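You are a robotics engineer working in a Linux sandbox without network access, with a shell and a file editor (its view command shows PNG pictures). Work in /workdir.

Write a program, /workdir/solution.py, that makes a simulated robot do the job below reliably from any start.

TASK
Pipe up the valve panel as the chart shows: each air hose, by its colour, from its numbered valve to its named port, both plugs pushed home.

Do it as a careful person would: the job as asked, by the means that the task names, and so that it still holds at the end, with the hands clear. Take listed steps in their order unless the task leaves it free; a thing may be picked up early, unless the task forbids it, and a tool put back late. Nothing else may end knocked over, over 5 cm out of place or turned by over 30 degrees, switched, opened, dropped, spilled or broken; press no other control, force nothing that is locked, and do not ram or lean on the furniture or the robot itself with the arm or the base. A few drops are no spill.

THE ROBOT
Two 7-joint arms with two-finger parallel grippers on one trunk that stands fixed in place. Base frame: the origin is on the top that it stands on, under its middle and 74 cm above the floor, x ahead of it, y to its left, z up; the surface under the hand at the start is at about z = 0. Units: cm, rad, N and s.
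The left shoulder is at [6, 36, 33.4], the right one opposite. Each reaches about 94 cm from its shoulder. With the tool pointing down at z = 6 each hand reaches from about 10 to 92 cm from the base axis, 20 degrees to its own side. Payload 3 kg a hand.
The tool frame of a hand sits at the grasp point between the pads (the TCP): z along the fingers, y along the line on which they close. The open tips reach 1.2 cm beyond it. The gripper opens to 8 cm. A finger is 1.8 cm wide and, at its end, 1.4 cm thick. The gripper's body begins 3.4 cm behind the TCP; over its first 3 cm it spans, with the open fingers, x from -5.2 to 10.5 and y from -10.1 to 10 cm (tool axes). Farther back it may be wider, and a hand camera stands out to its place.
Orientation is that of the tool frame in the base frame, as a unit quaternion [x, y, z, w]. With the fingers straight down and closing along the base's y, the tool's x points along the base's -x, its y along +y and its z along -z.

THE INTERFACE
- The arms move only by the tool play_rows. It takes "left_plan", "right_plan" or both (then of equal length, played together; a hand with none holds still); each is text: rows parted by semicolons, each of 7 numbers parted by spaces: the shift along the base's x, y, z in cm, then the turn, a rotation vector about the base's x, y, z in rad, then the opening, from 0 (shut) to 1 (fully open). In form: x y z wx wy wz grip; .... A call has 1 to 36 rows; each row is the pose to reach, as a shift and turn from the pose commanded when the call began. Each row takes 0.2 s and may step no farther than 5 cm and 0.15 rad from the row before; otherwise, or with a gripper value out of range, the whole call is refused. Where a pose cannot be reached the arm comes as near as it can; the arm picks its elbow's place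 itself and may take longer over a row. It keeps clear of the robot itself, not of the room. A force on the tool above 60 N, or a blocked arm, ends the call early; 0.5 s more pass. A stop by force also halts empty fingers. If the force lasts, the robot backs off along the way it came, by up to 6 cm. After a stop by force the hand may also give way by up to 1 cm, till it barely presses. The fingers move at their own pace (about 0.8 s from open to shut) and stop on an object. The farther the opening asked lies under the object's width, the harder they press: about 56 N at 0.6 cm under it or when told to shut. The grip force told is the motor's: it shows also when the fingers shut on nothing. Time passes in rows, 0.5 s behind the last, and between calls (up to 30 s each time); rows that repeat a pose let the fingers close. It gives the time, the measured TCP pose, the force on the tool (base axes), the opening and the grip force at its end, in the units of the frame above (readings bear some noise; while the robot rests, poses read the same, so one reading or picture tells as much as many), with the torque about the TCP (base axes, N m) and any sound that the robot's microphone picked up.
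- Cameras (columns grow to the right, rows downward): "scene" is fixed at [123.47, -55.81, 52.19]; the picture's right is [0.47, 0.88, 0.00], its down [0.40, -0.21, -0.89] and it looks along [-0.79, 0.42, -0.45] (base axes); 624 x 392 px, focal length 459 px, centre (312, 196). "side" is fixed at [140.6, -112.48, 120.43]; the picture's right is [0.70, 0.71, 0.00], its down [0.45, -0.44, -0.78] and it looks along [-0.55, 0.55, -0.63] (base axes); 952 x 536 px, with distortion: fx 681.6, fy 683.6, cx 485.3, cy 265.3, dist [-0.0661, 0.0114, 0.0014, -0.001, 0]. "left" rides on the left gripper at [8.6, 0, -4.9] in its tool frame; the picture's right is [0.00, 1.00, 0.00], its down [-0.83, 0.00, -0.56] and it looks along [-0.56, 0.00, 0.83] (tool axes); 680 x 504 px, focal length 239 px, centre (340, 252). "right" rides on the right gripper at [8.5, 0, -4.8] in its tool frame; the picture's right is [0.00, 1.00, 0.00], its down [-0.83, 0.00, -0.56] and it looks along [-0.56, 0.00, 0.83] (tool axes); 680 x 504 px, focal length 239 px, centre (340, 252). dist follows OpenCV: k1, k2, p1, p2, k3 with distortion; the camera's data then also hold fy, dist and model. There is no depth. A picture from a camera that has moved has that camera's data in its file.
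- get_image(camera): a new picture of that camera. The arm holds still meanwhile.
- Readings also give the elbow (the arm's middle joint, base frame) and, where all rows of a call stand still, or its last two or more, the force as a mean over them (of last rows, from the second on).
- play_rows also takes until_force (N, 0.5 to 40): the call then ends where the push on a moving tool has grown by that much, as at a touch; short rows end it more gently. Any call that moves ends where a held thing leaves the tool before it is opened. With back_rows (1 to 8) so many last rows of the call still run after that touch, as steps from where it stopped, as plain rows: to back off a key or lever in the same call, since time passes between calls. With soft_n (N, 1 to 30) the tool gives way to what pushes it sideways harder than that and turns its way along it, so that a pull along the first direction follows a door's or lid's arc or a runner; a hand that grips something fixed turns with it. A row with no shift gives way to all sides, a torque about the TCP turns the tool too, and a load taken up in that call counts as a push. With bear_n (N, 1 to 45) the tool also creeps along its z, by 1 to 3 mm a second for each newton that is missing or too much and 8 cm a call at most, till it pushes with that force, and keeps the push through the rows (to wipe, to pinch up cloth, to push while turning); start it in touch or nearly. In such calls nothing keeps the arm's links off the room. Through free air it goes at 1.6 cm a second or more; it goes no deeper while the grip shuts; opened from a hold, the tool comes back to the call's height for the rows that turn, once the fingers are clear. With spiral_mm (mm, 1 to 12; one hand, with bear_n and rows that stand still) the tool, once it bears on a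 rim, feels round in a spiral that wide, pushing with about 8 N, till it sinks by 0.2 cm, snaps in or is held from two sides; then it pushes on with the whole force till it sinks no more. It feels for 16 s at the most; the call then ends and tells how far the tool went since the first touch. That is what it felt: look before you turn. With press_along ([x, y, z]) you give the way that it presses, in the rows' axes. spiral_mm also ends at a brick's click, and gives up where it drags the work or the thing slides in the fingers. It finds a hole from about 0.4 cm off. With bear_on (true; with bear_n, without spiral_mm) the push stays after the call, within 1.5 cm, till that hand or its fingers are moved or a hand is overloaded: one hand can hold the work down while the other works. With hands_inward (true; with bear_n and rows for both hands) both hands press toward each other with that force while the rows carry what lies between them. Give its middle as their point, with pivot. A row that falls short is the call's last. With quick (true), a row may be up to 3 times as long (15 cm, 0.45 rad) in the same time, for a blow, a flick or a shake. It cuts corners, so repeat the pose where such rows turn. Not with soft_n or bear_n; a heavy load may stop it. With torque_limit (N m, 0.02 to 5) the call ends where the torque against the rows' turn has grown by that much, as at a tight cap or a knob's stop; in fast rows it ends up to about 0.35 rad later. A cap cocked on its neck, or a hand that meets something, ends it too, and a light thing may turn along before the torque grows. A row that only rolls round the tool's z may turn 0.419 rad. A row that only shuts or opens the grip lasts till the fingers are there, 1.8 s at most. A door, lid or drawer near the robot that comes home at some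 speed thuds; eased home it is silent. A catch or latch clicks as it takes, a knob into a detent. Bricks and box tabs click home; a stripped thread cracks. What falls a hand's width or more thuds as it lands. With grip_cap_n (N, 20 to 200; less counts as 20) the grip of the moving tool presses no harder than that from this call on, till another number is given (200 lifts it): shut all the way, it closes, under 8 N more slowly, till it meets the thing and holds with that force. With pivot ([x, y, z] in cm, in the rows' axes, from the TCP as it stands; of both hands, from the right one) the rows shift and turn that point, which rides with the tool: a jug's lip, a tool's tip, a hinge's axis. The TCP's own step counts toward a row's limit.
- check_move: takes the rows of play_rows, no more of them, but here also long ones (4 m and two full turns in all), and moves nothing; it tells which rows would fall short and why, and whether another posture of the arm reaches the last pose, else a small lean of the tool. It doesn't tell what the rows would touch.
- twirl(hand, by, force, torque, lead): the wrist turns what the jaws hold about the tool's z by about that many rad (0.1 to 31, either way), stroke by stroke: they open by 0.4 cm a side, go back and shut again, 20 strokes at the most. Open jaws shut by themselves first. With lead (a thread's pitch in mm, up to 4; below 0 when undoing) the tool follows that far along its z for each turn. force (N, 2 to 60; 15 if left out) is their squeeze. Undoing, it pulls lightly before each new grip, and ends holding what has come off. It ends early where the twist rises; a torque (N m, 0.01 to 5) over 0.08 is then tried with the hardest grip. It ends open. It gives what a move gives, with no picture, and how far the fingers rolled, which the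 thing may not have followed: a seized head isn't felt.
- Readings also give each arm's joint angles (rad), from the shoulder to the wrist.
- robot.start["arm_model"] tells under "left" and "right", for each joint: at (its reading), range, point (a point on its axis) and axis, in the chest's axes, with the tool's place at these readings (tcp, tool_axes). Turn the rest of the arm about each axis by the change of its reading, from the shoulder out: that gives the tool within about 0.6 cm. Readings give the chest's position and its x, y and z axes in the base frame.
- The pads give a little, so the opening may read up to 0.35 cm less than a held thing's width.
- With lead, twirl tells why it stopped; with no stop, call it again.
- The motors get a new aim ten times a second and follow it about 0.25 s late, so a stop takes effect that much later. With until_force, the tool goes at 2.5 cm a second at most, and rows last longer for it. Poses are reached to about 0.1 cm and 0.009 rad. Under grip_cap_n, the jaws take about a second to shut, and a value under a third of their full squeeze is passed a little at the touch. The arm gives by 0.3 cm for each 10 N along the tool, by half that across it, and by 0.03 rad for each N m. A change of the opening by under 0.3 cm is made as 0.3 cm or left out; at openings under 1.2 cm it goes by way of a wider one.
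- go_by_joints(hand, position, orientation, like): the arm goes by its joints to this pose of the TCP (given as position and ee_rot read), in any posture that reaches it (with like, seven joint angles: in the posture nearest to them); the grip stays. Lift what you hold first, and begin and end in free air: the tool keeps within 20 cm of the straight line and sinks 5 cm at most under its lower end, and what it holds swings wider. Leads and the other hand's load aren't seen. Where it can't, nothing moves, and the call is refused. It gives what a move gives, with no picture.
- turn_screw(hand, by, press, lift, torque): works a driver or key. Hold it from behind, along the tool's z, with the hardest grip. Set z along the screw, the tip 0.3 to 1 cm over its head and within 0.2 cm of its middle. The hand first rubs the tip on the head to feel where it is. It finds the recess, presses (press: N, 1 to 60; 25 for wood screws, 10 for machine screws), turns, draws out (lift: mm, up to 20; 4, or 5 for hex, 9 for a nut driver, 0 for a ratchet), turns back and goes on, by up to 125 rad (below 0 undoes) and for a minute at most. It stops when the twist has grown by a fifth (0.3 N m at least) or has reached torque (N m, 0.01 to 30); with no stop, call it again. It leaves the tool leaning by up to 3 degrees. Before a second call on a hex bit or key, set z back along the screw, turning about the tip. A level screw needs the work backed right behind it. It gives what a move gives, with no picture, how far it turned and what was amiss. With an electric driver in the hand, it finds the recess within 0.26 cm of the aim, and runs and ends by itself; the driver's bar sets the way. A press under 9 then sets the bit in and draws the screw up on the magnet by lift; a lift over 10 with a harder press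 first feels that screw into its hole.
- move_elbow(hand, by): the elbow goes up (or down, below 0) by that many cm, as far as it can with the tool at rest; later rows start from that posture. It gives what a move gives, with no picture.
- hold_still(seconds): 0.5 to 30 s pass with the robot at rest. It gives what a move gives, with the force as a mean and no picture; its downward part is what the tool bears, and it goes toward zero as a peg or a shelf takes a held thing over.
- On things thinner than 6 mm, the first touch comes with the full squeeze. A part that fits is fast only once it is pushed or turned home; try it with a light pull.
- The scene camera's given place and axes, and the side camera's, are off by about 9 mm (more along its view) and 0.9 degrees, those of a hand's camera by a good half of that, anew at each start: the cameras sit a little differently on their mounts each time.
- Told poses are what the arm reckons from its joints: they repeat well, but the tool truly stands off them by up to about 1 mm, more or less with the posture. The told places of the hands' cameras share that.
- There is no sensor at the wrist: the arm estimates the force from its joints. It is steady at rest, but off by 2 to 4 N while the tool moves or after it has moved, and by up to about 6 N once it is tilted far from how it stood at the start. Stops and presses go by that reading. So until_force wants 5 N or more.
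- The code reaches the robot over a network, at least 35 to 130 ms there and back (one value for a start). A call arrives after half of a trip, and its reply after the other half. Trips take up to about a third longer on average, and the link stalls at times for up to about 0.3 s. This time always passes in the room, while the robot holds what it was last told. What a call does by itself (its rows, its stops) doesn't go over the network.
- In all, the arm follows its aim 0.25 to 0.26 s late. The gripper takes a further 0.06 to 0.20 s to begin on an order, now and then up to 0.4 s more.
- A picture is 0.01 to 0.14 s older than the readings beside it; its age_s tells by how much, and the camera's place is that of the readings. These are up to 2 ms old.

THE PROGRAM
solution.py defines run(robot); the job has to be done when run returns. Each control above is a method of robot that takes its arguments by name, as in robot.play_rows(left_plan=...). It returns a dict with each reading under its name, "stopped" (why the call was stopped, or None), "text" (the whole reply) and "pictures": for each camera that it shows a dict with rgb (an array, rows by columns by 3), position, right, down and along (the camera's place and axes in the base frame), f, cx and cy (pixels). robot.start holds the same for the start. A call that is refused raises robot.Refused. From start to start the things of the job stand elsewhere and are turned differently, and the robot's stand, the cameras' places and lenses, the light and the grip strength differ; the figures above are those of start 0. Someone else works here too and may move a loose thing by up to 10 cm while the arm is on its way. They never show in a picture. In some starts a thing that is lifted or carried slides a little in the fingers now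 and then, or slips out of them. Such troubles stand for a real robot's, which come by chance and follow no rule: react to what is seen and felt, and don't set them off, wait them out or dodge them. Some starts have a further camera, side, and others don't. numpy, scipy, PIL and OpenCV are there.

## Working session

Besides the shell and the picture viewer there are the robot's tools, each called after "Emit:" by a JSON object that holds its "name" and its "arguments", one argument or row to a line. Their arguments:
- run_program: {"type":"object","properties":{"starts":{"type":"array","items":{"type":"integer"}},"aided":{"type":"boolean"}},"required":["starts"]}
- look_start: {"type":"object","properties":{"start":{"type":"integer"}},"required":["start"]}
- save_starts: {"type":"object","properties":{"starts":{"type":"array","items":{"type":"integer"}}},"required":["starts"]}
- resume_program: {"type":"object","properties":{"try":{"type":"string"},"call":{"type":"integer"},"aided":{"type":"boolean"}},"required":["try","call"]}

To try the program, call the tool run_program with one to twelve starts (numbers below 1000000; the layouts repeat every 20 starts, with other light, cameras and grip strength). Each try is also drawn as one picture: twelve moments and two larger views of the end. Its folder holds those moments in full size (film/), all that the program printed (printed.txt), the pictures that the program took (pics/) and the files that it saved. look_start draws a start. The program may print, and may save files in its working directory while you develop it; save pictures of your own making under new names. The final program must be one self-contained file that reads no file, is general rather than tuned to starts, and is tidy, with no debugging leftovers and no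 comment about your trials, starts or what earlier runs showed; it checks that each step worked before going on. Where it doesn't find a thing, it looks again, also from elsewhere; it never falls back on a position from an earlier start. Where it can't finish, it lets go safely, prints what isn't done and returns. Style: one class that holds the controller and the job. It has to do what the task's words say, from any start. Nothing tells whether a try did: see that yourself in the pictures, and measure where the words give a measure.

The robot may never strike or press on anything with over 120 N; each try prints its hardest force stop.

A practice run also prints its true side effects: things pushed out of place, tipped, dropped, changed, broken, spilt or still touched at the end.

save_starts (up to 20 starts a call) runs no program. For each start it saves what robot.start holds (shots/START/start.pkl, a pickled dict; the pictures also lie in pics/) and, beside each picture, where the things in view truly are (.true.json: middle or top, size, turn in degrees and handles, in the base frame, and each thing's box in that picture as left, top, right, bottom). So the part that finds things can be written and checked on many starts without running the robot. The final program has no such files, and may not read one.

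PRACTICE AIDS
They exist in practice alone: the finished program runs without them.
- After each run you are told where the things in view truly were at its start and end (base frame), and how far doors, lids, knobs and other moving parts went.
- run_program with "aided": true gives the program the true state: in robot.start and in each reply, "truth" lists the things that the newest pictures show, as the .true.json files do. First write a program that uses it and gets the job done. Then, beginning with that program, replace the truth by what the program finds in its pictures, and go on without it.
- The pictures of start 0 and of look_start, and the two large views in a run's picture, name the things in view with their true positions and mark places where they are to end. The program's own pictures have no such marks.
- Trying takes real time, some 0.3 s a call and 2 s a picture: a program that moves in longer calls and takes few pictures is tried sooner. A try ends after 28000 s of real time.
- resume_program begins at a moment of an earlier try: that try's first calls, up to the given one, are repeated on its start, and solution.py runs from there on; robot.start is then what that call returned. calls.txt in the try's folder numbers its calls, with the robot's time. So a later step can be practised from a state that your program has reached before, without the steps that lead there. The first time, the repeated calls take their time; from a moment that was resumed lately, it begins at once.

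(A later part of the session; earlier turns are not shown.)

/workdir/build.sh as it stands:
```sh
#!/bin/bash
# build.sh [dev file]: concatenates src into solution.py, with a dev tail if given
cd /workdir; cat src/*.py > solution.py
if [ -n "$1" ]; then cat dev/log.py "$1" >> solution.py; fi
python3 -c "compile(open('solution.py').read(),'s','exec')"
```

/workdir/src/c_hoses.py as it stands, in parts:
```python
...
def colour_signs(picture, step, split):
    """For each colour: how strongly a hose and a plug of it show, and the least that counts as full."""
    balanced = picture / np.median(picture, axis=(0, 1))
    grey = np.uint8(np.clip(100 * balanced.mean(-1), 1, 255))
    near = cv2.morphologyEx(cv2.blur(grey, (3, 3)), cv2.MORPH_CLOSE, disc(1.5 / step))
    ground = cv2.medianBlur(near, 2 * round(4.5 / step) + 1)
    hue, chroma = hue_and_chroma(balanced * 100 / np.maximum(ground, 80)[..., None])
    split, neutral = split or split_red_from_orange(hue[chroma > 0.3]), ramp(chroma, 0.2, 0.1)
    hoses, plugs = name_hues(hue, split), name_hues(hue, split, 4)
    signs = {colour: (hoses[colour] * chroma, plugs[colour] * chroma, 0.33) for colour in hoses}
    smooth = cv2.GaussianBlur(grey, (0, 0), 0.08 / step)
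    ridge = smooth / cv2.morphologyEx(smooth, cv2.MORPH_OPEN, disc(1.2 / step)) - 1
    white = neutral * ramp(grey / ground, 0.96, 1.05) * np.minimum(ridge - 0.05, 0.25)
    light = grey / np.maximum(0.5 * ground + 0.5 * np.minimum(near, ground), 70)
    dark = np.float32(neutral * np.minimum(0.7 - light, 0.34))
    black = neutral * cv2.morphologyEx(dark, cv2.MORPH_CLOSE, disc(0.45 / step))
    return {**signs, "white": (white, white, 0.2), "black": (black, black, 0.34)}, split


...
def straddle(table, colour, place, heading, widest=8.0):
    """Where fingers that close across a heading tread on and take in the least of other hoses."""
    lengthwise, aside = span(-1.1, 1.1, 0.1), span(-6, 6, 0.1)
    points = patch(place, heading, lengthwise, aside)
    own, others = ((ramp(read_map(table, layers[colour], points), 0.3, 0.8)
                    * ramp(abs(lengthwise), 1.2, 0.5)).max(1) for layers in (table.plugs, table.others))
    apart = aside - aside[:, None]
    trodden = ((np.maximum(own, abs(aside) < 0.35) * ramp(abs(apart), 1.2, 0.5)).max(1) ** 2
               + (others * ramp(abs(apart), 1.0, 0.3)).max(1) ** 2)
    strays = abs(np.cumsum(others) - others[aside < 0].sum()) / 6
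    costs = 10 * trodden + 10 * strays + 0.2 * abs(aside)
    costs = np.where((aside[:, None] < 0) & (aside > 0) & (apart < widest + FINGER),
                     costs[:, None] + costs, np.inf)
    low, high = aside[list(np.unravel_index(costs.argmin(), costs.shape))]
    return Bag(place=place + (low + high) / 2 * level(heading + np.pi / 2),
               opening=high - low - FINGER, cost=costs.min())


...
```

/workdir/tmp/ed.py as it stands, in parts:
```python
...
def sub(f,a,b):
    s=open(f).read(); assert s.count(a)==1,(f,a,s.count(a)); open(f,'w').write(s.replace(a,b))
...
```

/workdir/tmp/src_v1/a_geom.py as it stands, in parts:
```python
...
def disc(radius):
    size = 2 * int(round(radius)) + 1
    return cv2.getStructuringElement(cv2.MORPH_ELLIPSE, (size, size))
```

```bash
cd /workdir && sed -n 330,640p src/e_job.py; cat dev/log.py dev/full.py
```

```text
                seated = self.seat(plan.hand, plug, end.socket, plan.grip)
                self.let_go(plan.hand)
                return seated
            self.note("cannot follow", why=(plan.hand, plug_route(self.panel, plug, end.socket, plan.grip).poses[1:]))
            plan = self.plan_plugging(plug, end.socket)
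        return False

    def seat(self, hand, plug, socket, grip):
        """Picks up the plug under the hand and pushes it home, or else lays it back."""
        height = self.touch_down(hand, plug_route(self.panel, plug, socket, grip).pick)
        held = height < plug.place[2] - self.panel.table + 0.3 and 1.3 < self.set_fingers(hand, 0) < 1.7
        self.note("touch", height, self.width(hand), hand=hand)
        if not held:
            return False
        plug.place[2] = max(plug.place[2] + height * (height < 0.25), self.panel.table + height + 0.25)
        route = plug_route(self.panel, plug, socket, grip, self.pose(hand))
        if self.carry(hand, route.carry) and self.insert(hand, *route.mouth):
            self.panel.seated.add(socket)
            self.note("seated")
            return True
        self.take_back(hand, route)
        return False

    def take_back(self, hand, route):
        """Lays what the hand still holds back the way it came."""
        place = self.pose(hand)[0]
        leg = np.argmin([rod_distance(place, start[0], end[0], 0)
                         for start, end in zip(route.carry, route.carry[1:])])
        if self.width(hand) > 0.2 and self.carry(hand, route.carry[leg::-1]):
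            self.touch_down(hand, route.pick)

    def carry(self, hand, poses):
        """Carries a hose, feeling for it to go taut; tells whether it arrived in the grip."""
        guard = {"until_force": 18} if self.panel.seated else {}
        arrived = self.move(hand, poses, 2.0, **guard) and self.width(hand) > 0.2
        self.note("carried", arrived, self.width(hand), hand=hand, shot=not arrived)
        return arrived

    def depth(self, hand, mouth):
        return (self.pose(hand)[0] - mouth) @ self.panel.inward

    def insert(self, hand, mouth, tool):
        """Feels the plug into its socket and pushes it home; tells whether it sits."""
        inward = self.panel.inward
        for lift in (0, -0.45, 0.45):
            if not self.move(hand, [(mouth + lift * UP - 0.6 * inward, tool)], 0.5) or self.width(hand) < 1.2:
                break
            rest = self.force(hand)
            self.play(hand, np.zeros((5, 6)), press_along=inward.tolist(), bear_n=12, spiral_mm=5)
            self.note("felt", lift, (self.pose(hand)[0] - mouth) @ self.panel.axes, hand=hand)
            if self.snapped() or self.depth(hand, mouth) > 0.3 and self.push_home(hand, mouth, rest):
                return True
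            if self.depth(hand, mouth) > 0.7:
                return self.push_from_behind(hand, mouth, tool, rest)
            self.note("failed", hand=hand, shot=True)
            self.move(hand, [(self.pose(hand)[0] - (self.depth(hand, mouth) + 1) * inward, tool)], 0.4)
        return False

    def push_from_behind(self, hand, mouth, tool, rest):
        """Grips the hose behind a plug that is half in and pushes on the plug's back."""
        inward = self.panel.inward
        behind = np.r_[mouth[:2], self.panel.origin[2]] - 1.8 * inward
        self.set_fingers(hand, 2.5)
        self.note("opened", hand=hand)
        self.move(hand, [(mouth + 0.5 * inward, tool), (behind, tool)], 0.6)
        self.note("behind", hand=hand, shot=True)
        if self.set_fingers(hand, 0) > 0.2 and self.push_home(hand, mouth - inward, rest):
            return True
        self.note("failed", hand=hand, shot=True)
        self.move(hand, [(behind - 1.5 * inward, tool)], 0.4)
        return False

    def snapped(self):
        return any(line.startswith("heard") and "snap" in line for line in self.reply["text"].split("\n"))

    def push_home(self, hand, mouth, rest):
        """Pushes and rocks the plug, giving way to side forces, till it snaps in; tells if it did."""
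        inward, aside, given = self.panel.inward, np.zeros(3), np.zeros(6)
        parts = np.minimum(np.arange(1, 8) / 4, 1)[:, None]
        for push, pitch, yaw in PUSHES:
            rock = self.panel.axes @ [pitch, 0, yaw] - given[3:]
            step = np.r_[aside + np.cross(inward, rock) * (GRIP_BACK + PLUG_TIP - STEM / 3), rock]
            self.play(hand, parts * step, press_along=inward.tolist(), bear_n=push)
            given += step
            home, force = self.snapped(), self.force(hand) - rest
            self.note("push", f"{push}/{pitch}/{yaw}", force @ self.panel.axes, home, hand=hand)
            if home or self.width(hand) < 0.2 or self.depth(hand, mouth) > STEM:
                break
            aside = 0.03 * (force - (force @ inward) * inward)
        self.play(hand, parts * -given, press_along=inward.tolist(), bear_n=3)
        return home or self.snapped()

    # ------------------------------------------------------------ laying a plug free

    def missed(self, colour, place):
        """How often it has come to nothing to grip this hose at about this place."""
        return sum(name == colour and np.linalg.norm(place - spot) < 2 for name, spot in self.misses)

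    def holds(self, end, back):
        """Ways to take hold of a hose so far behind its plug, the most promising first."""
        place, heading, holds = end.plug.place - 0.4 * level(end.plug.heading), end.plug.heading, []
        if back:
            place, heading = end.line[back], bearing(end.line[back - 2] - end.line[back + 2])
        for skew in (0, 0.4, -0.4) + ((0.8, -0.8, 1.15, -1.15) if back else ()):
            stand = straddle(self.table, end.colour, place, heading + skew)
            for lean, ahead in product((0, 0.35, -0.35, 0.75, -0.75), (True, False)):
                pose = standing(self.panel, stand.place, tool_axes(heading + skew, lean, ahead))
                cost = 0.12 * back + abs(skew) + abs(lean) + stand.cost + 6 * self.missed(end.colour, place)
                if min(hand_gap(self.panel, *pose), fingers_gap(self.panel, *pose, stand.opening)) > 0.6:
                    holds.append(Bag(back=back, place=place, heading=heading, skew=skew, pose=pose,
                                     opening=stand.opening, cost=cost))
        return sorted(holds, key=lambda hold: hold.cost)

    def awkwardness(self, colour, lines):
        """How badly the plug at the head of each line would lie for being picked up."""
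        panel, places, ahead = self.panel, lines[:, 0], unit(lines[:, 0] - lines[:, 3])

        def around(lengthwise, crosswise):
            return np.array([places + a * ahead + b * np.cross(UP, ahead)
                             for a, b in product(lengthwise, crosswise)])

        gaps = room_distance(panel, around([-2], [0, -9, -5, 5, 9]) + 4 * UP)
        along, depth, _ = ((places - panel.origin) @ panel.axes).T
        cramped = np.min([np.linalg.norm((places - arm.shoulder)[:, :2], axis=1)
                          for arm in self.arms.values()], axis=0)
        crowds = [read_map(self.table, self.table.others[colour], around(*spans)).mean(0)
                  for spans in ((span(-3, 1.5, 0.75), span(-2.8, 2.8, 0.4)),
                                (span(-5, 3, 1), span(-4.5, 4.5, 0.5)))]
        return np.maximum([1.0 * (4.5 - gaps.min(0)), 0.7 * (10 - gaps[0]), 0.5 * (29 - cramped),
                           0.5 * (places[:, 0] - 72), 0.3 * (23 - places[:, 0]),
                           0.5 * (abs(places[:, 1]) - 55), 0.6 * (abs(along - 30) - 41),
                           0.2 * (depth + 12), 16 * crowds[0], 10 * crowds[1]], 0).sum(0)

    def lay_downs(self, end, back):
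        """A spread of steps and swings for a hose held so far back, the most promising first."""
        line, held = end.line, max(back, 1)
        far, way, swings = np.array(list(product((4, 7, 10, 14, 19, 25), np.arange(16) * np.pi / 8,
                                                 span(-1.5, 1.5, 0.5)))).T
        ahead = unit(line[held - 1] - line[held + 2])
        steps = np.outer(far * np.cos(way), ahead) + np.outer(far * np.sin(way), np.cross(UP, ahead))
        lines = dragged(line, held, steps, swings)
        pushed = [np.maximum((lines[:, tip] - line[tip]) @ unit(line[tip] - line[near]), 0)
                  for tip, near in ((0, 3), (-1, -4))]
        penned = ramp(room_distance(self.panel, lines[:, ::3]), 8, 4)
        outlying = abs((lines - on_table(self.panel, 30, 0)) @ self.panel.axes[:, :2]) - [48, 31]
        costs = (self.awkwardness(end.colour, lines) + 0.05 * far + 1.2 * abs(swings)
                 + 2 * ramp(back, 12, 30) * pushed[0] + 0.15 * pushed[1]
                 + 0.6 * np.cumprod(penned, 1).sum(1) + 0.25 * penned.sum(1) + outlying.max((1, 2), initial=0)
                 + self.setbacks[end.socket] * self.random.random(len(far)))
        for other in self.ends:
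            if other.colour != end.colour:
                costs += 1.5 * (np.linalg.norm(lines - other.plug.place, axis=-1).min(1) < 2.5)
        if end.anchor is None:
            costs += 0.5 * self.awkwardness(end.colour, lines[:, ::-1])
        else:
            leash = max(min(len(line), HOSE_LENGTH) - back - 9, np.linalg.norm(line[held] - end.anchor))
            costs[np.linalg.norm(lines[:, held] - end.anchor, axis=1) > leash] = np.inf
        options = []
        while len(options) < 12 and np.isfinite(costs.min()):
            best = costs.argmin()
            plugs = [Bag(place=way[0], heading=bearing(way[0] - way[3]), pitch=0.0)
                     for way in (0.8 * lines[best] + 0.2 * line, lines[best])]
            options.append(Bag(step=steps[best], swing=swings[best], cost=costs[best], plugs=plugs))
            costs[np.linalg.norm(steps - steps[best], axis=1) + 6 * abs(swings - swings[best]) < 7] = np.inf
        return options

    def plan_shift(self, end):
        """An arm, a hold and a step that lay this end's plug ready to be taken; or None."""
        choices, plans = [], []
        for back in (0, 5, 7, 9, 12, 15, 19, 23, 28, 34, 41, 49, 57)[int(end.plug.doubt > 0.5):]:
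            if back > len(end.line) - (6 if end.anchor is None else 16):
                break
            reachable = (hold for hold in self.holds(end, back)
                         if any(self.plan(hand, [hovering(hold.pose), hold.pose]) for hand in self.hands))
            holds = list(islice(reachable, 4))
            choices += [(holds, option) for option in self.lay_downs(end, back)] if holds else []
        for holds, option in sorted(choices, key=lambda choice: choice[0][0].cost + choice[1].cost):
            for hold in holds:
                plan = cheapest(self.plan(hand, shift_route(hold, option).poses) for hand in self.hands)
                if plan:
                    plan.hold, plan.option = hold, option
                    ready = all(self.plan_plugging(plug, end.socket) for plug in option.plugs)
                    plan.cost = hold.cost + option.cost + 8 * (not ready)
                    plans.append(plan)
                    break
            if len(plans) > 20 or plans and cheapest(plans).cost < holds[0].cost + option.cost + 1:
                break
        return cheapest(plans)

    def shift(self, end, plan):
        """Takes a hose by its plug or farther along and lays it elsewhere; tells if it did."""
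        hand, hold = plan.hand, plan.hold
        if not self.go(hand, plan.posture):
            return False
        table = self.close_look(hand, hold.place, 0.35 if hold.back else PLUG_RADIUS)
        place = centre_on_hose(table, end.colour, hold.place, hold.heading)
        self.note("close", None if place is None else place - hold.place, table=table, colour=end.colour)
        if place is None:
            return False
        stand = straddle(table, end.colour, place, hold.heading + hold.skew, min(hold.opening + 0.6, 8))
        hold.pose = standing(self.panel, stand.place, hold.pose[1])
        route = shift_route(hold, plan.option)
        self.note("stand", stand.opening, stand.cost)
        if fingers_gap(self.panel, *hold.pose, stand.opening) < 0.1 or not self.can_follow(hand, route.poses[1:]):
            self.note("cannot follow", why=(hand, route.poses[1:]))
            return False
        self.opening[hand] = stand.opening
        height = self.touch_down(hand, route.pick)
        held = height < 1.3 and 0.2 < self.set_fingers(hand, 0) < (1.6 if hold.back else 2.3)
        self.note("touch", height, self.width(hand))
        if held and self.carry(hand, route.carry):
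            self.touch_down(hand, route.lay_down)
            self.let_go(hand, 3.5)
            return True
        if held:
            self.take_back(hand, route)
        self.let_go(hand)
        return False

    # ------------------------------------------------------------ the whole

    def urgency(self, end):
        """Plugs in front of the sockets come first, before finished hoses hang over them."""
        along, depth, _ = (end.plug.place - self.panel.origin) @ self.panel.axes
        distance = max(-depth, 0) + np.clip(2 * (abs(along - 30) - 32), 0, 22)
        stretch = np.linspace(end.line[:-1], end.line[1:], 4, endpoint=False)[:, :22]
        covered = read_map(self.table, self.table.others[end.colour], stretch) > 0.7
        return (distance + 14 * (end.anchor is not None and distance > 14) + min(covered.sum(), 8)
                + 4 * hemmed_in(self.table, end.plug) + 15 * (end.plug.doubt > 0.35)
                + 4 * self.setbacks[end.socket])

    def work_on(self, end):
        """Plugs an end in or lays it ready for that; tells whether there was a way to try."""
        direct = end.plug.doubt < 0.45 and self.plan_plugging(end.plug, end.socket)
        detour = (not direct or self.missed(end.colour, end.plug.place)) and self.plan_shift(end)
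        self.note("WORK", end.colour, end.socket, ((end.plug.place - self.panel.origin) @ self.panel.axes)[:2], wrap(end.plug.heading - self.panel.heading), end.plug.doubt, len(end.line), not (direct and detour), direct and (direct.hand, direct.grip, direct.cost), end=end)
        if detour:
            self.note("shift", (detour.hand, detour.hold.back, detour.hold.skew, detour.hold.pose[1][2, 0], detour.cost, (detour.option.step @ self.panel.axes)[:2], detour.option.swing))
            done, place = self.shift(end, detour), detour.hold.place
        else:
            done, place = direct and self.plug_in(end, direct), end.plug.place
        self.setbacks[end.socket] += 0.25 if done else 1
        if not done:
            self.misses.append((end.colour, place))
        return bool(direct or detour)

    def inspect(self):
        """Looks along the sockets and takes those that show empty off the seated ones."""
        for sockets in np.split(np.arange(2 * ROWS), 2):
            along = (self.panel.sockets[sockets].mean(0) - self.panel.origin) @ self.panel.along
            view = self.look_at(self.panel.sockets[sockets], on_table(self.panel, along, 15, 25))
            if view:
                self.panel.seated -= set(find_rings(view, self.panel, 0.8, 0.8)[0]) & set(sockets)
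            self.note("INSPECT", bool(view), len(self.panel.seated))

    def pipe_up(self):
        self.find_panel()
        for hand in HANDS:
            self.calibrate(hand)
        if not self.hands:
            raise RuntimeError("the sockets were not found")
        self.study_chart()
        spot = 0
        for _ in range(ROUNDS):
            self.ends = sorted(self.survey(SURVEY_SPOTS[spot % len(SURVEY_SPOTS)]), key=self.urgency)
            spot = 0 if any(self.work_on(end) for end in self.ends) else spot + 1
            if len(self.panel.seated) == 2 * ROWS:
                self.inspect()
            if len(self.panel.seated) == 2 * ROWS:
                return
            if spot > 2 * len(SURVEY_SPOTS):
                break
        raise RuntimeError("found no way to finish")

    def unfinished(self):
        """Names the plugs that are not home."""
        if not self.chart:
            return "all hoses"
        return ", ".join(f"the {colour} hose at its {side}" for colour, sockets in self.chart.items()
                         for side, socket in zip(("valve", "port"), sockets)
                         if socket not in self.panel.seated)

    def do_job(self):
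        try:
            self.pipe_up()
        except (RuntimeError, self.robot.Refused) as trouble:
            for hand in HANDS:
                if self.opening[hand] == 0:
                    with suppress(self.robot.Refused):
                        self.let_go(hand)
            print(f"Not plugged in: {self.unfinished()} ({trouble}).")

    def note(self, *args, **more):
        pass



def run(robot):
    PanelPiper(robot).do_job()

import pickle, time, traceback
np.set_printoptions(precision=2, suppress=True, linewidth=200)
class Spy:
    """dev: logs calls to log.txt and keeps pictures"""
    def __init__(s, robot):
        s.r=robot; s.start=robot.start; s.Refused=robot.Refused; s.lines=[]; s.n=0; s.t=0; s.pics=[]; s.job=None; s.truth=robot.start.get('truth')
    def log(s,*a): s.lines.append(' '.join(str(x) for x in a))
    def __getattr__(s,name):
        def call(**kw):
            s.n+=1
            if s.t>CAP and name=='get_image': raise TimeoutError
            h=kw.get('hand') or kw.get('camera') or ('left' if 'left_plan' in kw else 'right')
            opts={k:v for k,v in kw.items() if k not in('left_plan','right_plan','hand','orientation','position','like','press_along')}
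            try: r=getattr(s.r,name)(**kw)
            except s.Refused as e:
                s.log(s.n,name,h,'REFUSED',str(e)[:300],np.array(kw.get('like',0))); raise
            s.truth=r.get('truth',s.truth)
            if name=='get_image':
                p=dict(r['pictures'][h]); p['cam']=h; p['n']=s.n; p['truth']=s.truth; p['tag']=traceback.extract_stack()[-3].name+'/'+traceback.extract_stack()[-4].name
                p['rgb']=cv2.imencode('.png',p['rgb'])[1]; s.pics.append(p); s.log(s.n,'pic',len(s.pics)-1,h,p['tag'])
            elif h+'_position' in r:
                q=np.array(r[h+'_joint angles']); s.t=r['t']
                heard=[l for l in r['text'].split('\n') if l.startswith('heard')]
                s.log(s.n,r['t'],name[:4],h[0],r[h+'_position'],'F',r[h+'_contact_force'],'w',r[h+'_grip_width'],'q',q,('dq %.2f'%abs(q-kw['like']).max()) if 'like' in kw else '',opts or '',heard or '',(r['stopped'] or '')[:150])
            return r
        return call
    def save(s):
        open('log.txt','w').write('\n'.join(s.lines)+'\n')
        j=s.job
        state={k:v for k,v in vars(j).items() if k not in('robot','reply','sightings')}
        pickle.dump(dict(pics=s.pics,state=state),open('data.pkl','wb'))
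def fmt(x):
    if isinstance(x,(float,np.floating)): return '%.2f'%x
    if isinstance(x,(tuple,list)): return '('+' '.join(fmt(y) for y in x)+')'
    return str(x)
def _note(self,*a,**k):
    spy=self.robot; out=[fmt(x) for x in a]
    if 'colour' in k: spy.colour=k['colour']
    if 'plug' in k: spy.colour=k['plug'].colour
    tr=[x for x in (spy.truth or []) if x['name']==str(vars(spy).get('colour'))+' hose plug']
    if 'hand' in k and tr:
        p,R=self.pose(k['hand']); x=min(tr,key=lambda x:np.linalg.norm(x['centre']-p)); h=bearing(R[:,2]); d=x['centre']-p
        out+=['inhand',fmt((d@level(h),d@level(h+np.pi/2),d[2])),'tilt',str(x.get('tilt'))]
    if 'plug' in k and tr:
        p=k['plug']; x=min(tr,key=lambda x:np.linalg.norm(x['centre']-p.place)); d=p.place-x['centre']; out+=['err',fmt((d@level(p.heading),d@level(p.heading+np.pi/2),d[2])),'tilt',str(x.get('tilt'))]
    if 'end' in k or 'table' in k:
        T=k.get('table') or self.table; im=T.picture.copy(); px=lambda p:np.round((np.asarray(p)-T.corner)@T.axes).astype(np.int32)
        p=k['end'].plug if 'end' in k else k.get('plug')
        if 'end' in k: cv2.polylines(im,[px(k['end'].line)],False,(255,0,255))
        if p: cv2.polylines(im,[px(patch(p.place,p.heading,np.array([-2.2,2.2]),np.array([-1.2,1.2])).reshape(4,3)[[0,1,3,2]])],True,(0,255,255))
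        cv2.imwrite('%s_%03d.jpg'%('s' if 'end' in k else 'c',spy.n),im[...,::-1])
    if 'why' in k:
        h,poses=k['why']; poses=[self.pose(h),*poses]; g=[hand_gap(self.panel,*p) for p in poses]; w='gap%d'%np.argmin(g) if min(g)<.1 else 'fingers'; q=self.posture(h)[None]; S=between(poses,5.,.25)
        for n,p in enumerate(S if min(g)>=.1 else []):
            q,there=reach(self.arms[h],q,*p,3); r=joint_room(self.arms[h],q)[0]; c=self.clearance(h,q)[0]
            if not(there[0] and r>.01 and c>.1): w='%d/%d:%s'%(n,len(S),'ik' if not there[0] else 'joint' if r<=.01 else 'clear%.1f'%c); break
        out.append(w)
    if k.get('shot'):
        for cam in (k['hand'],'side' if 'side' in spy.start['pictures'] else 'scene'):
            spy.n+=1; cv2.imwrite('%s_%03d.jpg'%('h' if cam==k['hand'] else 'o',spy.n),spy.r.get_image(camera=cam)['pictures'][cam]['rgb'][...,::-1])
    if a[0]=='WORK': out.append('t%d'%spy.t)
    spy.log('#' if a[0].isupper() else '#   ',spy.n,*out)
PanelPiper.note=_note
CAP=1900
def run(robot):
    spy=Spy(robot); j=spy.job=PanelPiper(spy); t=time.process_time()
    try:
        j.do_job()
    except TimeoutError: pass
    finally:
        print('seated',len(j.panel.seated),'rounds',sum('WORK' in l for l in spy.lines),'cpu',round(time.process_time()-t)); spy.save()
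```

```bash
cd /workdir && cat tmp/ed.py tmp/t12.py tmp/t3.py tmp/t9.py tmp/s.py tmp/l.sh tmp/m2.py; ls runs | tail -15; df -h . | tail -1
```

```text
import re
def sub(f,a,b):
    s=open(f).read(); assert s.count(a)==1,(f,a,s.count(a)); open(f,'w').write(s.replace(a,b))
def put(f,name,text):
    """replaces a def (function or method) by name"""
    s=open(f).read(); m=re.search(r'^( *)def %s\('%name,s,re.M); assert m,name
    ind=m.group(1); e=re.compile(r'\n+(?=^ {0,%d}\S)|\n*\Z'%len(ind),re.M).search(s,m.end())
    open(f,'w').write(s[:m.start()]+text.strip('\n')+s[e.start():])
H,G,P,C,T,A,J=('/workdir/src/%s.py'%n for n in '0_head a_geom b_panel c_hoses c_tchart d_arm e_job'.split())
exec(open('lib.py').read())
# t12.py FOLDER:n ... close maps with layers
import re
ims=[]; cache={}
for a in sys.argv[1:]:
    f,n=a.split(':'); n=int(n)
    if f not in cache: cache[f]=job(int(f.split('start')[1]),'runs/'+f)
    j,V=cache[f]; P=j.panel
    w=[re.sub(r'[\[\]()]',' ',l).split() for l in open(f'runs/{f}/log.txt') if ' WORK ' in l and int(l.split()[1])<=n][-1]
    S=map_table([v for v in V if v.n<=n and 'survey' in v.tag][-1],P,on_table(P,30,22,.6),(130,64),.15)
    v=[v for v in V if v.n==n][0]; pl=on_table(P,float(w[5]),-float(w[6]),.72)
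    T=map_table(v,P,pl,(26,26),.08,S.split); p=fit_plug(T,w[3],pl,P.heading+float(w[7]))
    b=T.picture/np.median(T.picture,axis=(0,1)); h,c=hue_and_chroma(b); x,y=px(T,p.place-.3*level(p.heading))
    print(a,w[3],'split %.1f doubt %.2f'%(S.split,p.doubt),'hue',np.percentile(h[y-6:y+7,x-6:x+7],[10,50,90]),'chr',np.percentile(c[y-6:y+7,x-6:x+7],[10,50,90]),'grey',np.percentile(b.mean(-1)[y-6:y+7,x-6:x+7],[10,50,90]))
    print([ (s.opening.round(1),s.cost.round(1)) for s in (straddle(T,w[3],p.place-6*level(p.heading),p.heading+k) for k in (0,.4,.8,1.15))])
    ims+=[T.picture[70:260,70:260],paint(T)[70:260,70:260]]
tile(ims,8)
exec(open('lib.py').read())
for i in map(int,sys.argv[1:]):
    j,V=job(i); P=j.panel; v=[v for v in V if v.tag.startswith('run')][0]
    j.table=map_table(v,P,on_table(P,30,22,.6),(130,64),.15); out=[]; t=time.time()
    j.ends=sorted([e for c in j.chart for e in j.loose_ends(c)],key=j.urgency)
    for e in j.ends:
        u,d,_=(e.plug.place-P.origin)@P.axes; pl=j.plan_plugging(e.plug,e.socket); s='%s(%d,%d)'%(e.colour[:3],u,-d)
        if pl: s=pl.hand[0]+str(PLUG_GRIPS.index(pl.grip))
        else:
            t1=time.time(); p=j.plan_shift(e); s+='-' if not p else 'S%d/%.1f c%d>(%d,%d) %ds'%(p.hold.back,p.hold.skew,p.cost,*((p.option.plug.place-P.origin)@P.axes)[:2]*[1,-1],time.time()-t1)
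        out.append(s)
    print(i,round(time.time()-t),' '.join(out),flush=True)
exec(open('lib.py').read())
ims=[]; L={}
for i in range(20):
    j,V=job(i); P=j.panel; vs=[v for v in V if v.tag.startswith('run')]
    im=np.zeros((220,330,3),np.uint8)+60
    f=lambda p:np.int32(np.round(np.stack([165-np.asarray(p)[...,1]*2.2,210-np.asarray(p)[...,0]*2.2],-1)))
    for a,b,d in((-2.5,27.7,8.4),(P.length-27.7,P.length+2.5,5.4)):
        cv2.fillPoly(im,[f([on_table(P,a,0),on_table(P,b,0),on_table(P,b,-d),on_table(P,a,-d)])],(130,130,130))
    for y in(36,-36): cv2.rectangle(im,f([-9.6,y-9.5]).tolist(),f([13.2,y+9.5]).tolist(),(130,130,130),-1)
    cv2.rectangle(im,f([-7,-6]).tolist(),f([7,6]).tolist(),(130,130,130),-1)
    if vs:
        j.table=map_table(vs[0],P,on_table(P,30,22,.6),(130,64),.15); L[i]={}
        for c in j.chart:
            l=find_hose(j.table,c); L[i][c]=l
            if len(l)>3:
                cv2.polylines(im,[f(l)],False,COL[c],1,cv2.LINE_AA)
                for e in(l[0],l[-1]): cv2.circle(im,f(e).tolist(),2,COL[c],-1)
    ims.append(label(im,i))
pickle.dump(L,open('tmp/lines.pkl','wb'))
tile(ims,5)
import sys,re
def f1(s): return re.sub(r'(-?\d+\.\d)\d*',r'\1',s)
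for f in sys.argv[1:]:
    print('==',f); cur=''
    for l in open(f'/workdir/runs/{f}/log.txt'):
        if 'REFUSED' in l: cur+='R'
        if l[0]!='#':
            if 'stopped' in l and 'as much as' not in l and 'sank' not in l: cur+=' !%s:'%l.split()[0]+l[l.index('stopped'):].split(':',1)[-1][:45]
            continue
        w=re.sub(r'[\[\]()]',' ',l).split()[1:]; k=w[1]; x=w[2:]
        tilt=' T'+w[w.index('tilt')+1] if 'tilt' in w and abs(float(w[w.index('tilt')+1])-90)>4 else ''
        if k=='WORK':
            print(cur) if cur else 0
            cur='%s %s %s%s (%.0f,%.0f,%.1f)'%(w[0],x[-1],x[0][:3],x[1],float(x[2]),-float(x[3]),float(x[4]))+(' d'+x[5] if float(x[5])>.15 else '')+(' L'+x[6] if abs(int(x[6])-66)>4 else '')+('' if x[7]=='True' else ' blk')+(' %s%s'%(x[8][0],x[9][1:]+('' if x[11]=='0' else 'R')) if len(x)>10 else '')
        elif k=='shift': cur+=' S:'+('none' if x[0]=='None' else '%s b%s k%s l%s c%.0f (%.0f,%.0f,%s)'%(x[0][0],x[1],f1(x[2]),f1(x[3]),float(x[4]),float(x[5]),-float(x[6]),f1(x[7])))
        elif k=='close': cur+=' closeNone' if x[0]=='None' else ' D'+x[0] if x[1] in('True','False') and float(x[0])>.15 else ''
        elif k=='stereo': cur+=' z%s p%s'%(x[1],x[2])+tilt if float(x[1])>.25 else ''
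        elif k=='touch': cur+=(' h'+f1(x[0]) if abs(float(x[0]))>.15 else '')+' w'+f1(x[1])
        elif k=='carried': cur+=('' if x[0]=='True' else ' LOST/STOP@'+w[0]+' w'+x[1])+(tilt if ' S:' not in cur else '')
        elif k=='felt': cur+=' f'+f1(x[2])
        elif k=='push': cur+=' P'+x[0] if x[4]=='True' else ''
        elif k=='failed': cur+=' x@'+w[0]
        elif k=='stand': cur+=' o%s/%.0f'%(f1(x[0]),float(x[1]))
        elif k=='opened': pass
        elif k=='behind': cur+=' BEHIND'
        elif k=='seated': cur+=' OK'
        else: cur+=' '+' '.join(w[1:5])
    print(cur)
#!/bin/bash
# l.sh folder from to [pattern]
awk -v a=$2 -v b=$3 '{n=($1=="#")?$2:$1} n>=a&&n<=b' /workdir/runs/$1/log.txt | grep -E "${4:-.}" | sed 's/ q \[[^]]*\]//; s/stopped in row.*hand)://; s/; the commanded.*//; s/the force on the tool changed.*/touch/; s/  */ /g' | cut -c1-150
import cv2,numpy as np,sys,glob
# m2.py ncols FOLDER:s123 FOLDER:h123 ... (nearest number)
ims=[]
for a in sys.argv[2:]:
    f,n=a.split(':'); p=min(glob.glob(f'runs/{f}/{n[0]}_*.jpg'),key=lambda p:abs(int(p.split('_')[-1][:-4])-int(n[1:])))
    im=cv2.imread(p); im=im[40:330,160:660] if n[0]=='s' else im[:394] if n[0]=='h' else im
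    im=cv2.resize(im,(im.shape[1]*290//im.shape[0],290))[:,:500]; im=np.pad(im,((0,2),(0,502-im.shape[1]),(0,0))); cv2.putText(im,p[14:-4],(2,12),0,.45,(0,255,255),1); ims.append(im)
nc=int(sys.argv[1])
while len(ims)%nc: ims.append(ims[0]*0)
cv2.imwrite('tmp/a.png',np.vstack([np.hstack(ims[k:k+nc]) for k in range(0,len(ims),nc)]))
011_start3
011_start4
011_start5
011_start8
012_start1
013_start0
013_start1
013_start13
013_start14
013_start2
013_start3
013_start4
013_start5
013_start7
013_start8
/dev/vda        252G  4.1G   78G   5% /
```

```bash
cd /workdir && export OMP_NUM_THREADS=1 && cat lib.py && python3 - <<'E'
exec(open('tmp/ed.py').read())
sub(C,"(aside[:, None] < 0) & (aside > 0) &","(aside[:, None] < -1.25) & (aside > 1.25) &")
sub('tmp/t3.py',"p.option.plug.place","p.option.plugs[1].place")
E
./build.sh dev/full.py; python3 tmp/s.py 013_start1 013_start8 | grep -v "OK$" | cut -c1-200 | head -70
```

```text
import glob,pickle,sys,time,json
for _f in sorted(glob.glob('/workdir/src/*.py')): exec(compile(open(_f).read(),_f,'exec'))
np.set_printoptions(precision=3,suppress=True,linewidth=170)
def start(i): return pickle.load(open(f'/workdir/shots/{i}/start.pkl','rb'))
def tile(ims,nc,out='tmp/a.png'):
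    ims=list(ims); H=max(i.shape[0] for i in ims); W=max(i.shape[1] for i in ims)
    ims=[np.pad(i if i.ndim==3 else np.dstack([i]*3),((0,H-i.shape[0]+2),(0,W-i.shape[1]+2),(0,0))) for i in ims]
    while len(ims)%nc: ims.append(ims[0]*0)
    cv2.imwrite(out,np.vstack([np.hstack(ims[k:k+nc]) for k in range(0,len(ims),nc)])[...,::-1])
def label(im,t,at=(2,12),c=(255,255,0)):
    im=np.ascontiguousarray(im); cv2.putText(im,str(t),at,0,.45,(0,0,0),3); cv2.putText(im,str(t),at,0,.45,c,1); return im
def load(folder):
    D=pickle.load(open(f'{folder}/data.pkl','rb')); st=Bag(**D['state']); V=[]
    for p in D['pics']:
        p['rgb']=cv2.imdecode(p['rgb'],1); v=remount(make_view(p,p['cam']),st.mounts[p['cam']]); v.tag=p['tag']; v.truth=p['truth']; v.n=p['n']; V.append(v)
    return st,V
def folder(i): return sorted(glob.glob(f'/workdir/runs/00[789]_start{i}'))[-1]
COL=dict(red=(255,0,0),orange=(255,140,0),yellow=(255,255,0),green=(0,200,0),blue=(40,110,255),white=(255,255,255),black=(200,0,200))
def paint(T):
    return np.clip(sum(l[...,None]*np.array(COL[c]) for c,l in T.layers.items()),0,255).astype(np.uint8)
def px(T,p): return np.round((np.asarray(p)-T.corner)@T.axes).astype(np.int32)
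def job(i,f=None):
    st,V=load(f or folder(i)); j=PanelPiper(Bag(start=start(i%20))); j.panel=make_panel(st.panel.fit); j.mounts=st.mounts; j.hands=['right','left']
    j.chart={'blue':(0,9),'red':(1,7),'yellow':(2,8),'green':(3,11),'black':(4,10),'white':(5,13),'orange':(6,12)}
    return j,V
== 013_start1
49 t73 yel8 (54,4,-1.6) S:l b15 k-1.1 l0.6 c11 (-5,13,0.0) w0.4
68 t111 ora6 (9,7,1.6) S:r b5 k-1.1 l-0.0 c12 (3,6,-1.0) cannot follow
77 t129 bla4 (-1,9,1.4) S:r b12 k0 l0.0 c8 (-2,10,-1.5) w0.4
93 t162 ora6 (9,7,1.6) S:r b9 k0.8 l0.6 c11 (5,9,-0.5) w0.4
131 t236 yel2 (-7,3,1.8) S:l b0 k0 l0.6 c8 (-1,7,0.0) w1.4
154 t284 bla10 (54,10,-1.4) S:r b0 k0.4 l-0.3 c10 (14,1,-0.5) cannot follow
164 t302 bla10 (54,10,-1.4) S:l b7 k0.4 l0.0 c12 (6,8,1.5) w0.8
183 t348 blu9 (67,1,-0.5) S:r b12 k0 l-0.0 c7 (18,7,1.5) w0.4
226 t444 ora12 (73,-2,-1.3) S:r b0 k0 l0.0 c7 (-1,7,0.0) w1.4
243 t481 yel2 (-7,9,1.6) S:r b0 k0 l0.0 c4 (18,6,-0.5) w1.4
284 t574 blu0 (32,14,2.0) l.32 cannot follow
312 t631 blu0 (31,14,1.9) blk l.32 S:l b5 k0 l0.0 c7 (-10,2,-1.0) w1.0 LOST/STOP@321 w1.01
401 t850 whi5 (-2,24,1.9) S:r b5 k0 l-0.3 c8 (18,-5,0.0) w0.4
442 t953 gre11 (63,19,-1.2) l.70RRRRR
487 t1036 gre11 (63,19,-1.2) blk l.70R S:r b0 k0 l-0.3 c8 (-2,-7,0.5) w1.4
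530 t1124 whi13 (60,21,-1.2) S:r b0 k0 l0.6 c2 (7,-7,0.0) w1.4
576 t1222 blu9 (56,21,-1.8) l.32 z0.36 p-0.22 T75 cannot follow
585 t1233 ora12 (72,5,-1.6) r.32 cannot follow
597 t1250 blu9 (56,21,-1.8) blk l.32 S:l b5 k0 l0.3 c7 (1,-4,0.5) w0.4
616 t1289 blu9 (57,16,-1.3) l.32 z0.35 p-0.18 T78 h0.6 w1.3
631 t1312 ora12 (72,5,-1.6) blk r.32 S:r b7 k0 l-0.3 c3 (-2,7,-0.5) w0.4
651 t1352 blu9 (57,16,-1.3) blk l.32 S:r b41 k-0.8 l-0.3 c16 (-18,6,1.5) h0.3 w0.7 LOST/STOP@663 w0.72
672 t1387 red1 (9,30,1.5) r.22 w1.4 f0.8 x@698 f0.9 x@714 f2.0 x@730
740 t1538 red1 (11,30,0.9) S:r b0 k0 l-0.3 c4 (12,-7,-0.5) w1.4
756 t1574 red1 (23,23,0.1) S:r b7 k0 l-0.3 c3 (4,0,0.0) w0.4
775 t1611 red1 (26,23,0.0) S:r b0 k0 l0.0 c3 (-3,-2,1.0) w1.4
838 t1749 blu9 (54,18,-1.4) l.32 w1.5 T80 f0.4 x@864 f1.8 x@880 f1.6 x@896
906 t1891 blu9 (54,18,-1.4) blk l.32 S:l b41 k0.8 l0.3 c16 (-24,-8,0.5)RR
== 013_start8
57 t81 bla4 (-0,6,1.6) S:l b0 k0.4 l0.6 c11 (-10,10,-1.0) w1.4
74 t114 blu9 (55,3,-1.7) S:l b57 k1.1 l0.6 c42 (-15,20,-1.5) h0.7 w2.0
87 t138 bla10 (48,5,-1.5) S:r b23 k0.4 l0.3 c6 (2,19,0.0) w0.4
105 t175 blu9 (55,2,-1.7)
127 t222 blu0 (-9,-0,1.3) S:l b0 k0 l-0.3 c13 (-2,10,0.0) w1.4
143 t256 blu9 (52,2,-1.5) S:r b23 k1.1 l0.3 c12 (3,14,-1.5) cannot follow
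180 t332 yel2 (5,12,0.4) r.32 h0.6 w1.4 f0.9 x@211 f1.4 x@227 f1.2 x@243
253 t474 ora6 (-1,14,1.4) d0.16 r.32 h1.2 w2.2
266 t492 blu9 (48,2,-1.4) d0.26 S:r b23 k0.4 l0.0 c9 (6,13,-1.5) w0.4
280 t524 yel2 (5,12,0.5) blk r.32 S:r b5 k0 l0.0 c3 (-2,-3,0.0) closeNone
286 t537 blu0 (1,15,1.7) r.32 h1.2 w2.3
299 t556 gre11 (57,21,-0.9) S:l b5 k0 l0.3 c7 (-9,-5,0.5) w0.4
339 t648 ora12 (63,20,-1.7) l.70R h2.9 w2.3
354 t668 ora6 (-1,14,1.5) blk r.32 S:r b15 k0 l0.0 c9 (-11,8,-1.0) w0.7
420 t834 red1 (-2,26,0.9) S:l b0 k0 l0.6 c11 (-4,-5,0.0) w1.4
459 t919 red1 (-6,20,0.9) S:l b0 k0.4 l0.0 c9 (-4,-1,0.0) w1.4
510 t1031 red7 (51,36,-1.8) S:r b19 k-0.4 l0.6 c9 (-4,-19,0.5) w0.3
525 t1069 red7 (46,18,-2.1) r.32 h0.5 w1.4 T71 f0.6 x@553 f1.1 x@569 f2.0 x@585
594 t1234 red7 (46,17,-1.9) blk r.32 S:r b12 k0 l0.0 c6 (-1,4,0.0) closeNone
599 t1242 red7 (46,17,-1.9) blk r.32 S:r b15 k0 l0.0 c6 (1,4,0.0) h0.6 w0.0
609 t1261 red7 (47,16,-1.7) blk r.32 S:r b41 k0 l0.6 c12 (-10,1,1.5) w0.3
668 t1397 red7 (36,22,-1.9) r.32 z1.10 p-0.18 T73 h1.3 w1.2
702 t1466 whi5 (10,2,0.8) d0.38 L59 S:l b28 k0.4 l0.0 c11 (15,11,1.0) w0.4
720 t1509 whi5 (20,14,1.4) l.32 z0.65 p-0.55 h1.2 w1.4 f0.1 x@734 f0.1 x@739 f0.1 x@744
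753 t1580 red7 (45,12,-1.5) l.32 z1.38 p-0.13 T81 h1.7 w0.0
768 t1602 red7 (45,13,-1.6) blk l.32 S:l b9 k0 l0.0 c7 (-3,10,1.5) w0.3 LOST/STOP@778 w0.00
783 t1630 whi5 (27,7,-1.1) S:l b34 k0.4 l0.0 c11 (10,3,0.5) h1.4 w2.3
792 t1645 whi5 (31,7,-0.7) d0.45 l.32 D0.83
798 t1656 whi5 (27,7,-1.1) S:l b5 k0.4 l0.3 c11 (-4,19,-0.5) w0.5 LOST/STOP@808 w0.59
817 t1687 whi5 (27,7,-1.2) S:r b9 k0 l0.0 c10 (1,7,0.0) w0.4 LOST/STOP@830 w0.49
860 t1770 red7 (21,1,1.3) d0.43 S:l b15 k0 l-0.0 c5 (-0,19,-1.0) cannot follow
868 t1787 red7 (21,1,1.3) d0.33 S:l b15 k0 l0.3 c12 (-6,18,-1.5) w0.0
880 t1807 whi5 (26,7,-0.8) l.50 z0.54 p-0.42 h1.2 w1.4 f0.0 x@897 f-0.0 x@902 f-0.4 x@907
917 t1883 whi5 (26,7,-0.8) S:l b5 k0.4 l-0.0 c8 (4,6,0.0) h0.3 w0.4 LOST/STOP@927 w0.49
```

```bash
cd /workdir && export OMP_NUM_THREADS=1 && grep -E " (close) " runs/013_start8/log.txt | awk '{print $2}' | tr '\n' ' '; echo; grep -E " (close) " runs/013_start1/log.txt | awk '{print $2}' | tr '\n' ' '
```

```text
62 78 93 110 130 151 159 188 256 268 283 289 305 321 343 361 381 402 423 442 467 490 512 530 597 601 614 630 650 670 684 708 722 756 771 786 795 801 823 842 866 871 885 920 
55 75 80 96 111 139 161 170 189 209 230 247 267 286 294 314 336 357 384 408 424 469 492 512 537 558 579 591 603 619 638 656 675 743 762 778 794 820 841 
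```

```bash
cd /workdir && export OMP_NUM_THREADS=1 && python3 tmp/t12.py 013_start8:{62,110,159,188,256,289,305,321} 013_start1:{75,139,161,209,267,286,336,357} | cut -c1-150 | sed 's/np.float[0-9]*//g'
```

```text
013_start8:62 black split 6.9 doubt 0.05 hue [-59.23   20.696 272.138] chr [0.008 0.013 0.018] grey [0.285 0.505 0.52 ]
[((4.1), (57.2)), ((2.4), (29.2)), ((2.9), (19.6)), ((3.8), (25.2))]
013_start8:110 yellow split 6.9 doubt 0.02 hue [45.708 46.371 47.083] chr [0.991 1.051 1.104] grey [0.87  1.014 1.065]
[((1.6), (0.6)), ((2.1), (0.7)), ((3.5), (1.0)), ((5.4), (1.5))]
013_start8:159 black split 7.2 doubt 0.06 hue [-44.123 -14.942 291.528] chr [0.005 0.01  0.017] grey [0.145 0.325 0.397]
[((2.2), (30.3)), ((2.7), (11.9)), ((2.4), (32.8)), ((5.9), (47.0))]
013_start8:188 yellow split 10.6 doubt 0.03 hue [42.455 43.35  44.651] chr [0.894 0.981 1.096] grey [0.961 1.152 1.221]
[((1.6), (2.2)), ((1.7), (5.7)), ((1.7), (14.2)), ((1.2), (29.1))]
013_start8:256 orange split 7.2 doubt 0.12 hue [20.07  24.664 25.487] chr [0.778 1.132 1.191] grey [0.491 0.758 0.779]
[((1.8), (44.5)), ((2.0), (55.5)), ((1.2), (71.4)), ((3.7), (61.1))]
013_start8:289 blue split 7.1 doubt 0.03 hue [201.561 202.235 202.957] chr [0.816 0.895 0.93 ] grey [0.559 0.696 0.731]
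[((1.2), (65.5)), ((1.2), (65.5)), ((1.2), (69.9)), ((2.7), (71.0))]
013_start8:305 green split 7.6 doubt 0.02 hue [142.589 144.107 146.887] chr [0.545 0.583 0.599] grey [0.405 0.666 0.699]
[((1.4), (1.6)), ((1.9), (2.8)), ((3.2), (2.6)), ((7.2), (2.1))]
013_start8:321 green split 10.9 doubt 0.02 hue [140.805 143.861 146.195] chr [0.538 0.591 0.622] grey [0.448 0.672 0.736]
[((1.6), (0.6)), ((2.2), (0.7)), ((3.1), (1.4)), ((4.8), (7.8))]
013_start1:75 orange split 8.5 doubt 0.08 hue [26.269 27.919 28.361] chr [1.297 1.365 1.384] grey [0.935 0.955 0.983]
[((1.7), (0.8)), ((2.3), (1.3)), ((3.5), (1.5)), ((6.1), (3.4))]
013_start1:139 yellow split 11.7 doubt 0.03 hue [40.424 41.16  42.646] chr [0.568 0.594 0.753] grey [1.06  1.151 1.159]
[((1.7), (5.0)), ((2.3), (8.0)), ((3.3), (12.6)), ((7.5), (23.5))]
013_start1:161 black split 8.0 doubt 0.12 hue [-13.287 187.522 268.204] chr [0.004 0.011 0.018] grey [0.221 0.333 0.402]
[((2.3), (11.5)), ((2.6), (19.1)), ((3.3), (41.9)), ((4.8), (51.4))]
013_start1:209 green split 11.8 doubt 0.01 hue [144.7   145.639 146.85 ] chr [0.638 0.676 0.703] grey [0.526 0.623 0.641]
[((1.6), (0.6)), ((2.3), (0.7)), ((3.3), (1.0)), ((4.9), (1.3))]
013_start1:267 yellow split 11.5 doubt 0.05 hue [42.795 43.352 45.253] chr [0.699 0.753 0.989] grey [0.998 1.17  1.198]
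[((1.2), (54.3)), ((1.4), (67.1)), ((1.2), (79.6)), ((1.2), (83.9))]
013_start1:286 blue split 7.8 doubt 0.04 hue [205.933 209.025 210.11 ] chr [0.977 1.038 1.18 ] grey [0.852 1.054 1.077]
[((1.8), (3.2)), ((2.4), (17.1)), ((2.4), (24.2)), ((3.4), (33.0))]
013_start1:336 blue split 8.1 doubt 0.03 hue [208.552 211.228 212.687] chr [0.972 1.031 1.121] grey [0.821 1.034 1.079]
[((1.2), (55.8)), ((1.3), (56.4)), ((1.8), (47.9)), ((5.3), (36.7))]
013_start1:357 orange split 11.8 doubt 0.02 hue [25.243 26.368 28.284] chr [1.127 1.181 1.267] grey [0.803 0.923 0.945]
[((2.1), (51.5)), ((1.2), (65.5)), ((1.2), (70.5)), ((3.1), (74.9))]
```

View /workdir/tmp/a.png

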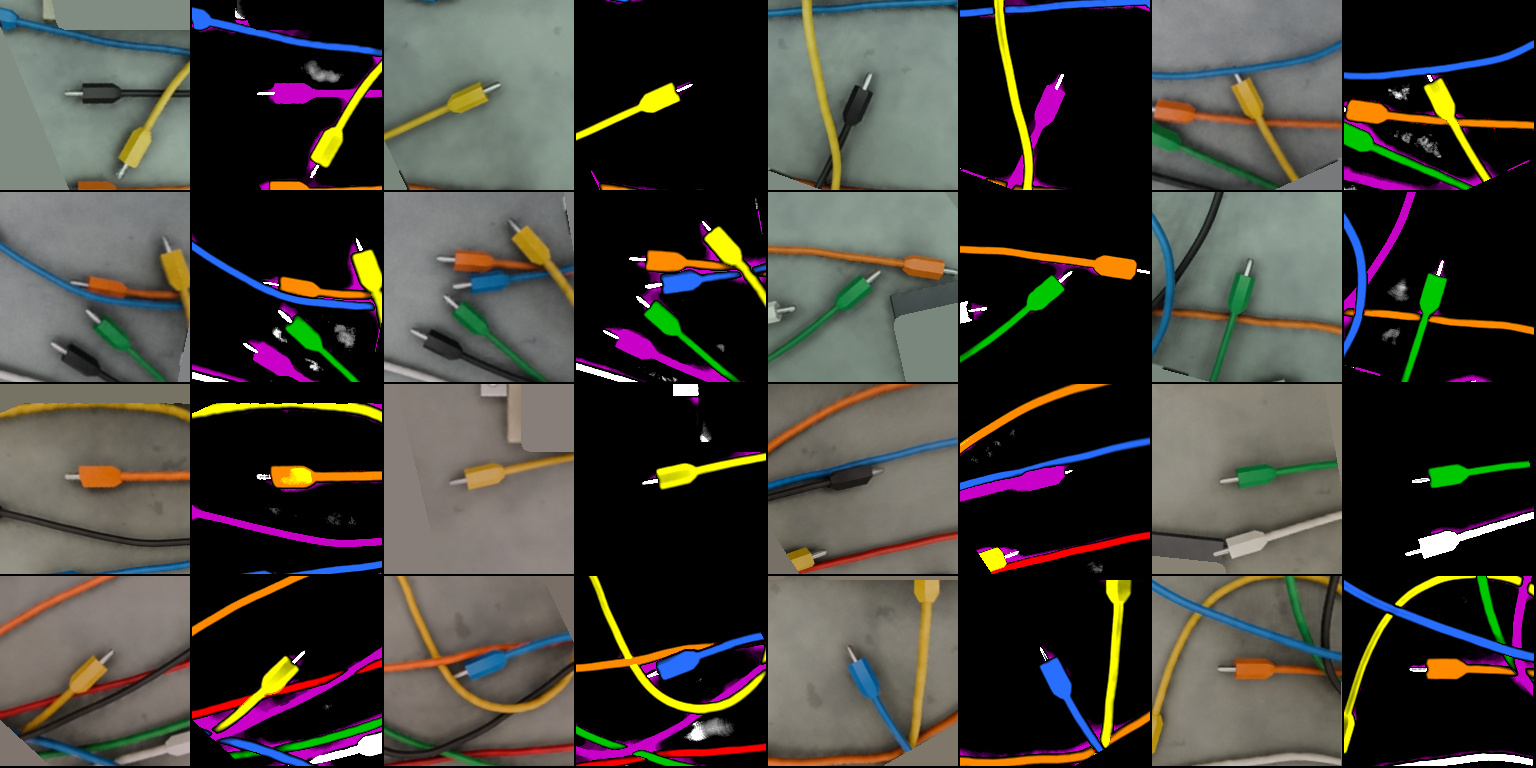

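```bash
cd /workdir && export OMP_NUM_THREADS=1 && python3 - <<'E'
exec(open('tmp/ed.py').read())
sub(C,"""    black = neutral * cv2.morphologyEx(dark, cv2.MORPH_CLOSE, disc(0.45 / step))
""","""    black = neutral * cv2.morphologyEx(dark, cv2.MORPH_CLOSE, disc(0.45 / step))
    black = cv2.morphologyEx(black, cv2.MORPH_OPEN, disc(0.21 / step - 1))
""")
E
(python3 tmp/t3.py 14 5 0 8 > tmp/o1.txt 2>&1 &) ; python3 tmp/t9.py; sleep 60; cat tmp/o1.txt
```

```text
14 11 ora(6,5)S12/-1.1 c10>(12,11) 1s bla(53,3)S57/1.1 c46>(43,5) 1s yel(3,8)S9/-0.8 c4>(4,11) 1s bla(-9,1)S0/0.0 c15>(1,23) 0s r0 r3 l0 r0 l0 r0 red(52,24)S7/0.4 c5>(59,13) 2s r2 r0 r0
5 8 bla(54,1)S7/0.8 c11>(46,25) 1s yel(6,5)S9/-0.8 c9>(5,9) 1s bla(-5,4)S28/-0.8 c17>(6,11) 1s l0 r0 r2 l0 l0 l0 r2 l5 r2 r0 r3
0 11 bla(60,3)S7/0.8 c12>(60,25) 1s bla(0,4)S12/-0.4 c10>(1,9) 1s yel(49,2)S23/-1.1 c15>(40,16) 0s l0 r2 r2 r0 r2 r0 yel(-13,4)S12/1.1 c19>(0,17) 1s l0 l2 red(-8,25)S0/0.4 c7>(-3,11) 2s r2
8 19 blu(54,2)S34/-1.1 c53>(41,10) 1s bla(63,5)S0/-0.4 c7>(46,12) 2s bla(0,5)S23/-0.8 c11>(18,17) 2s yel(2,10)S0/0.0 c6>(-7,12) 1s l2 blu(-8,0)S0/0.0 c14>(-7,17) 1s r0 r0 l11 gre(56,21)S12/0.0 c4>(47,13) 2s l10 red(-1,25)S7/-0.8 c16>(-13,10) 2s red(58,38)S12/0.8 c11>(48,12) 2s r1
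```

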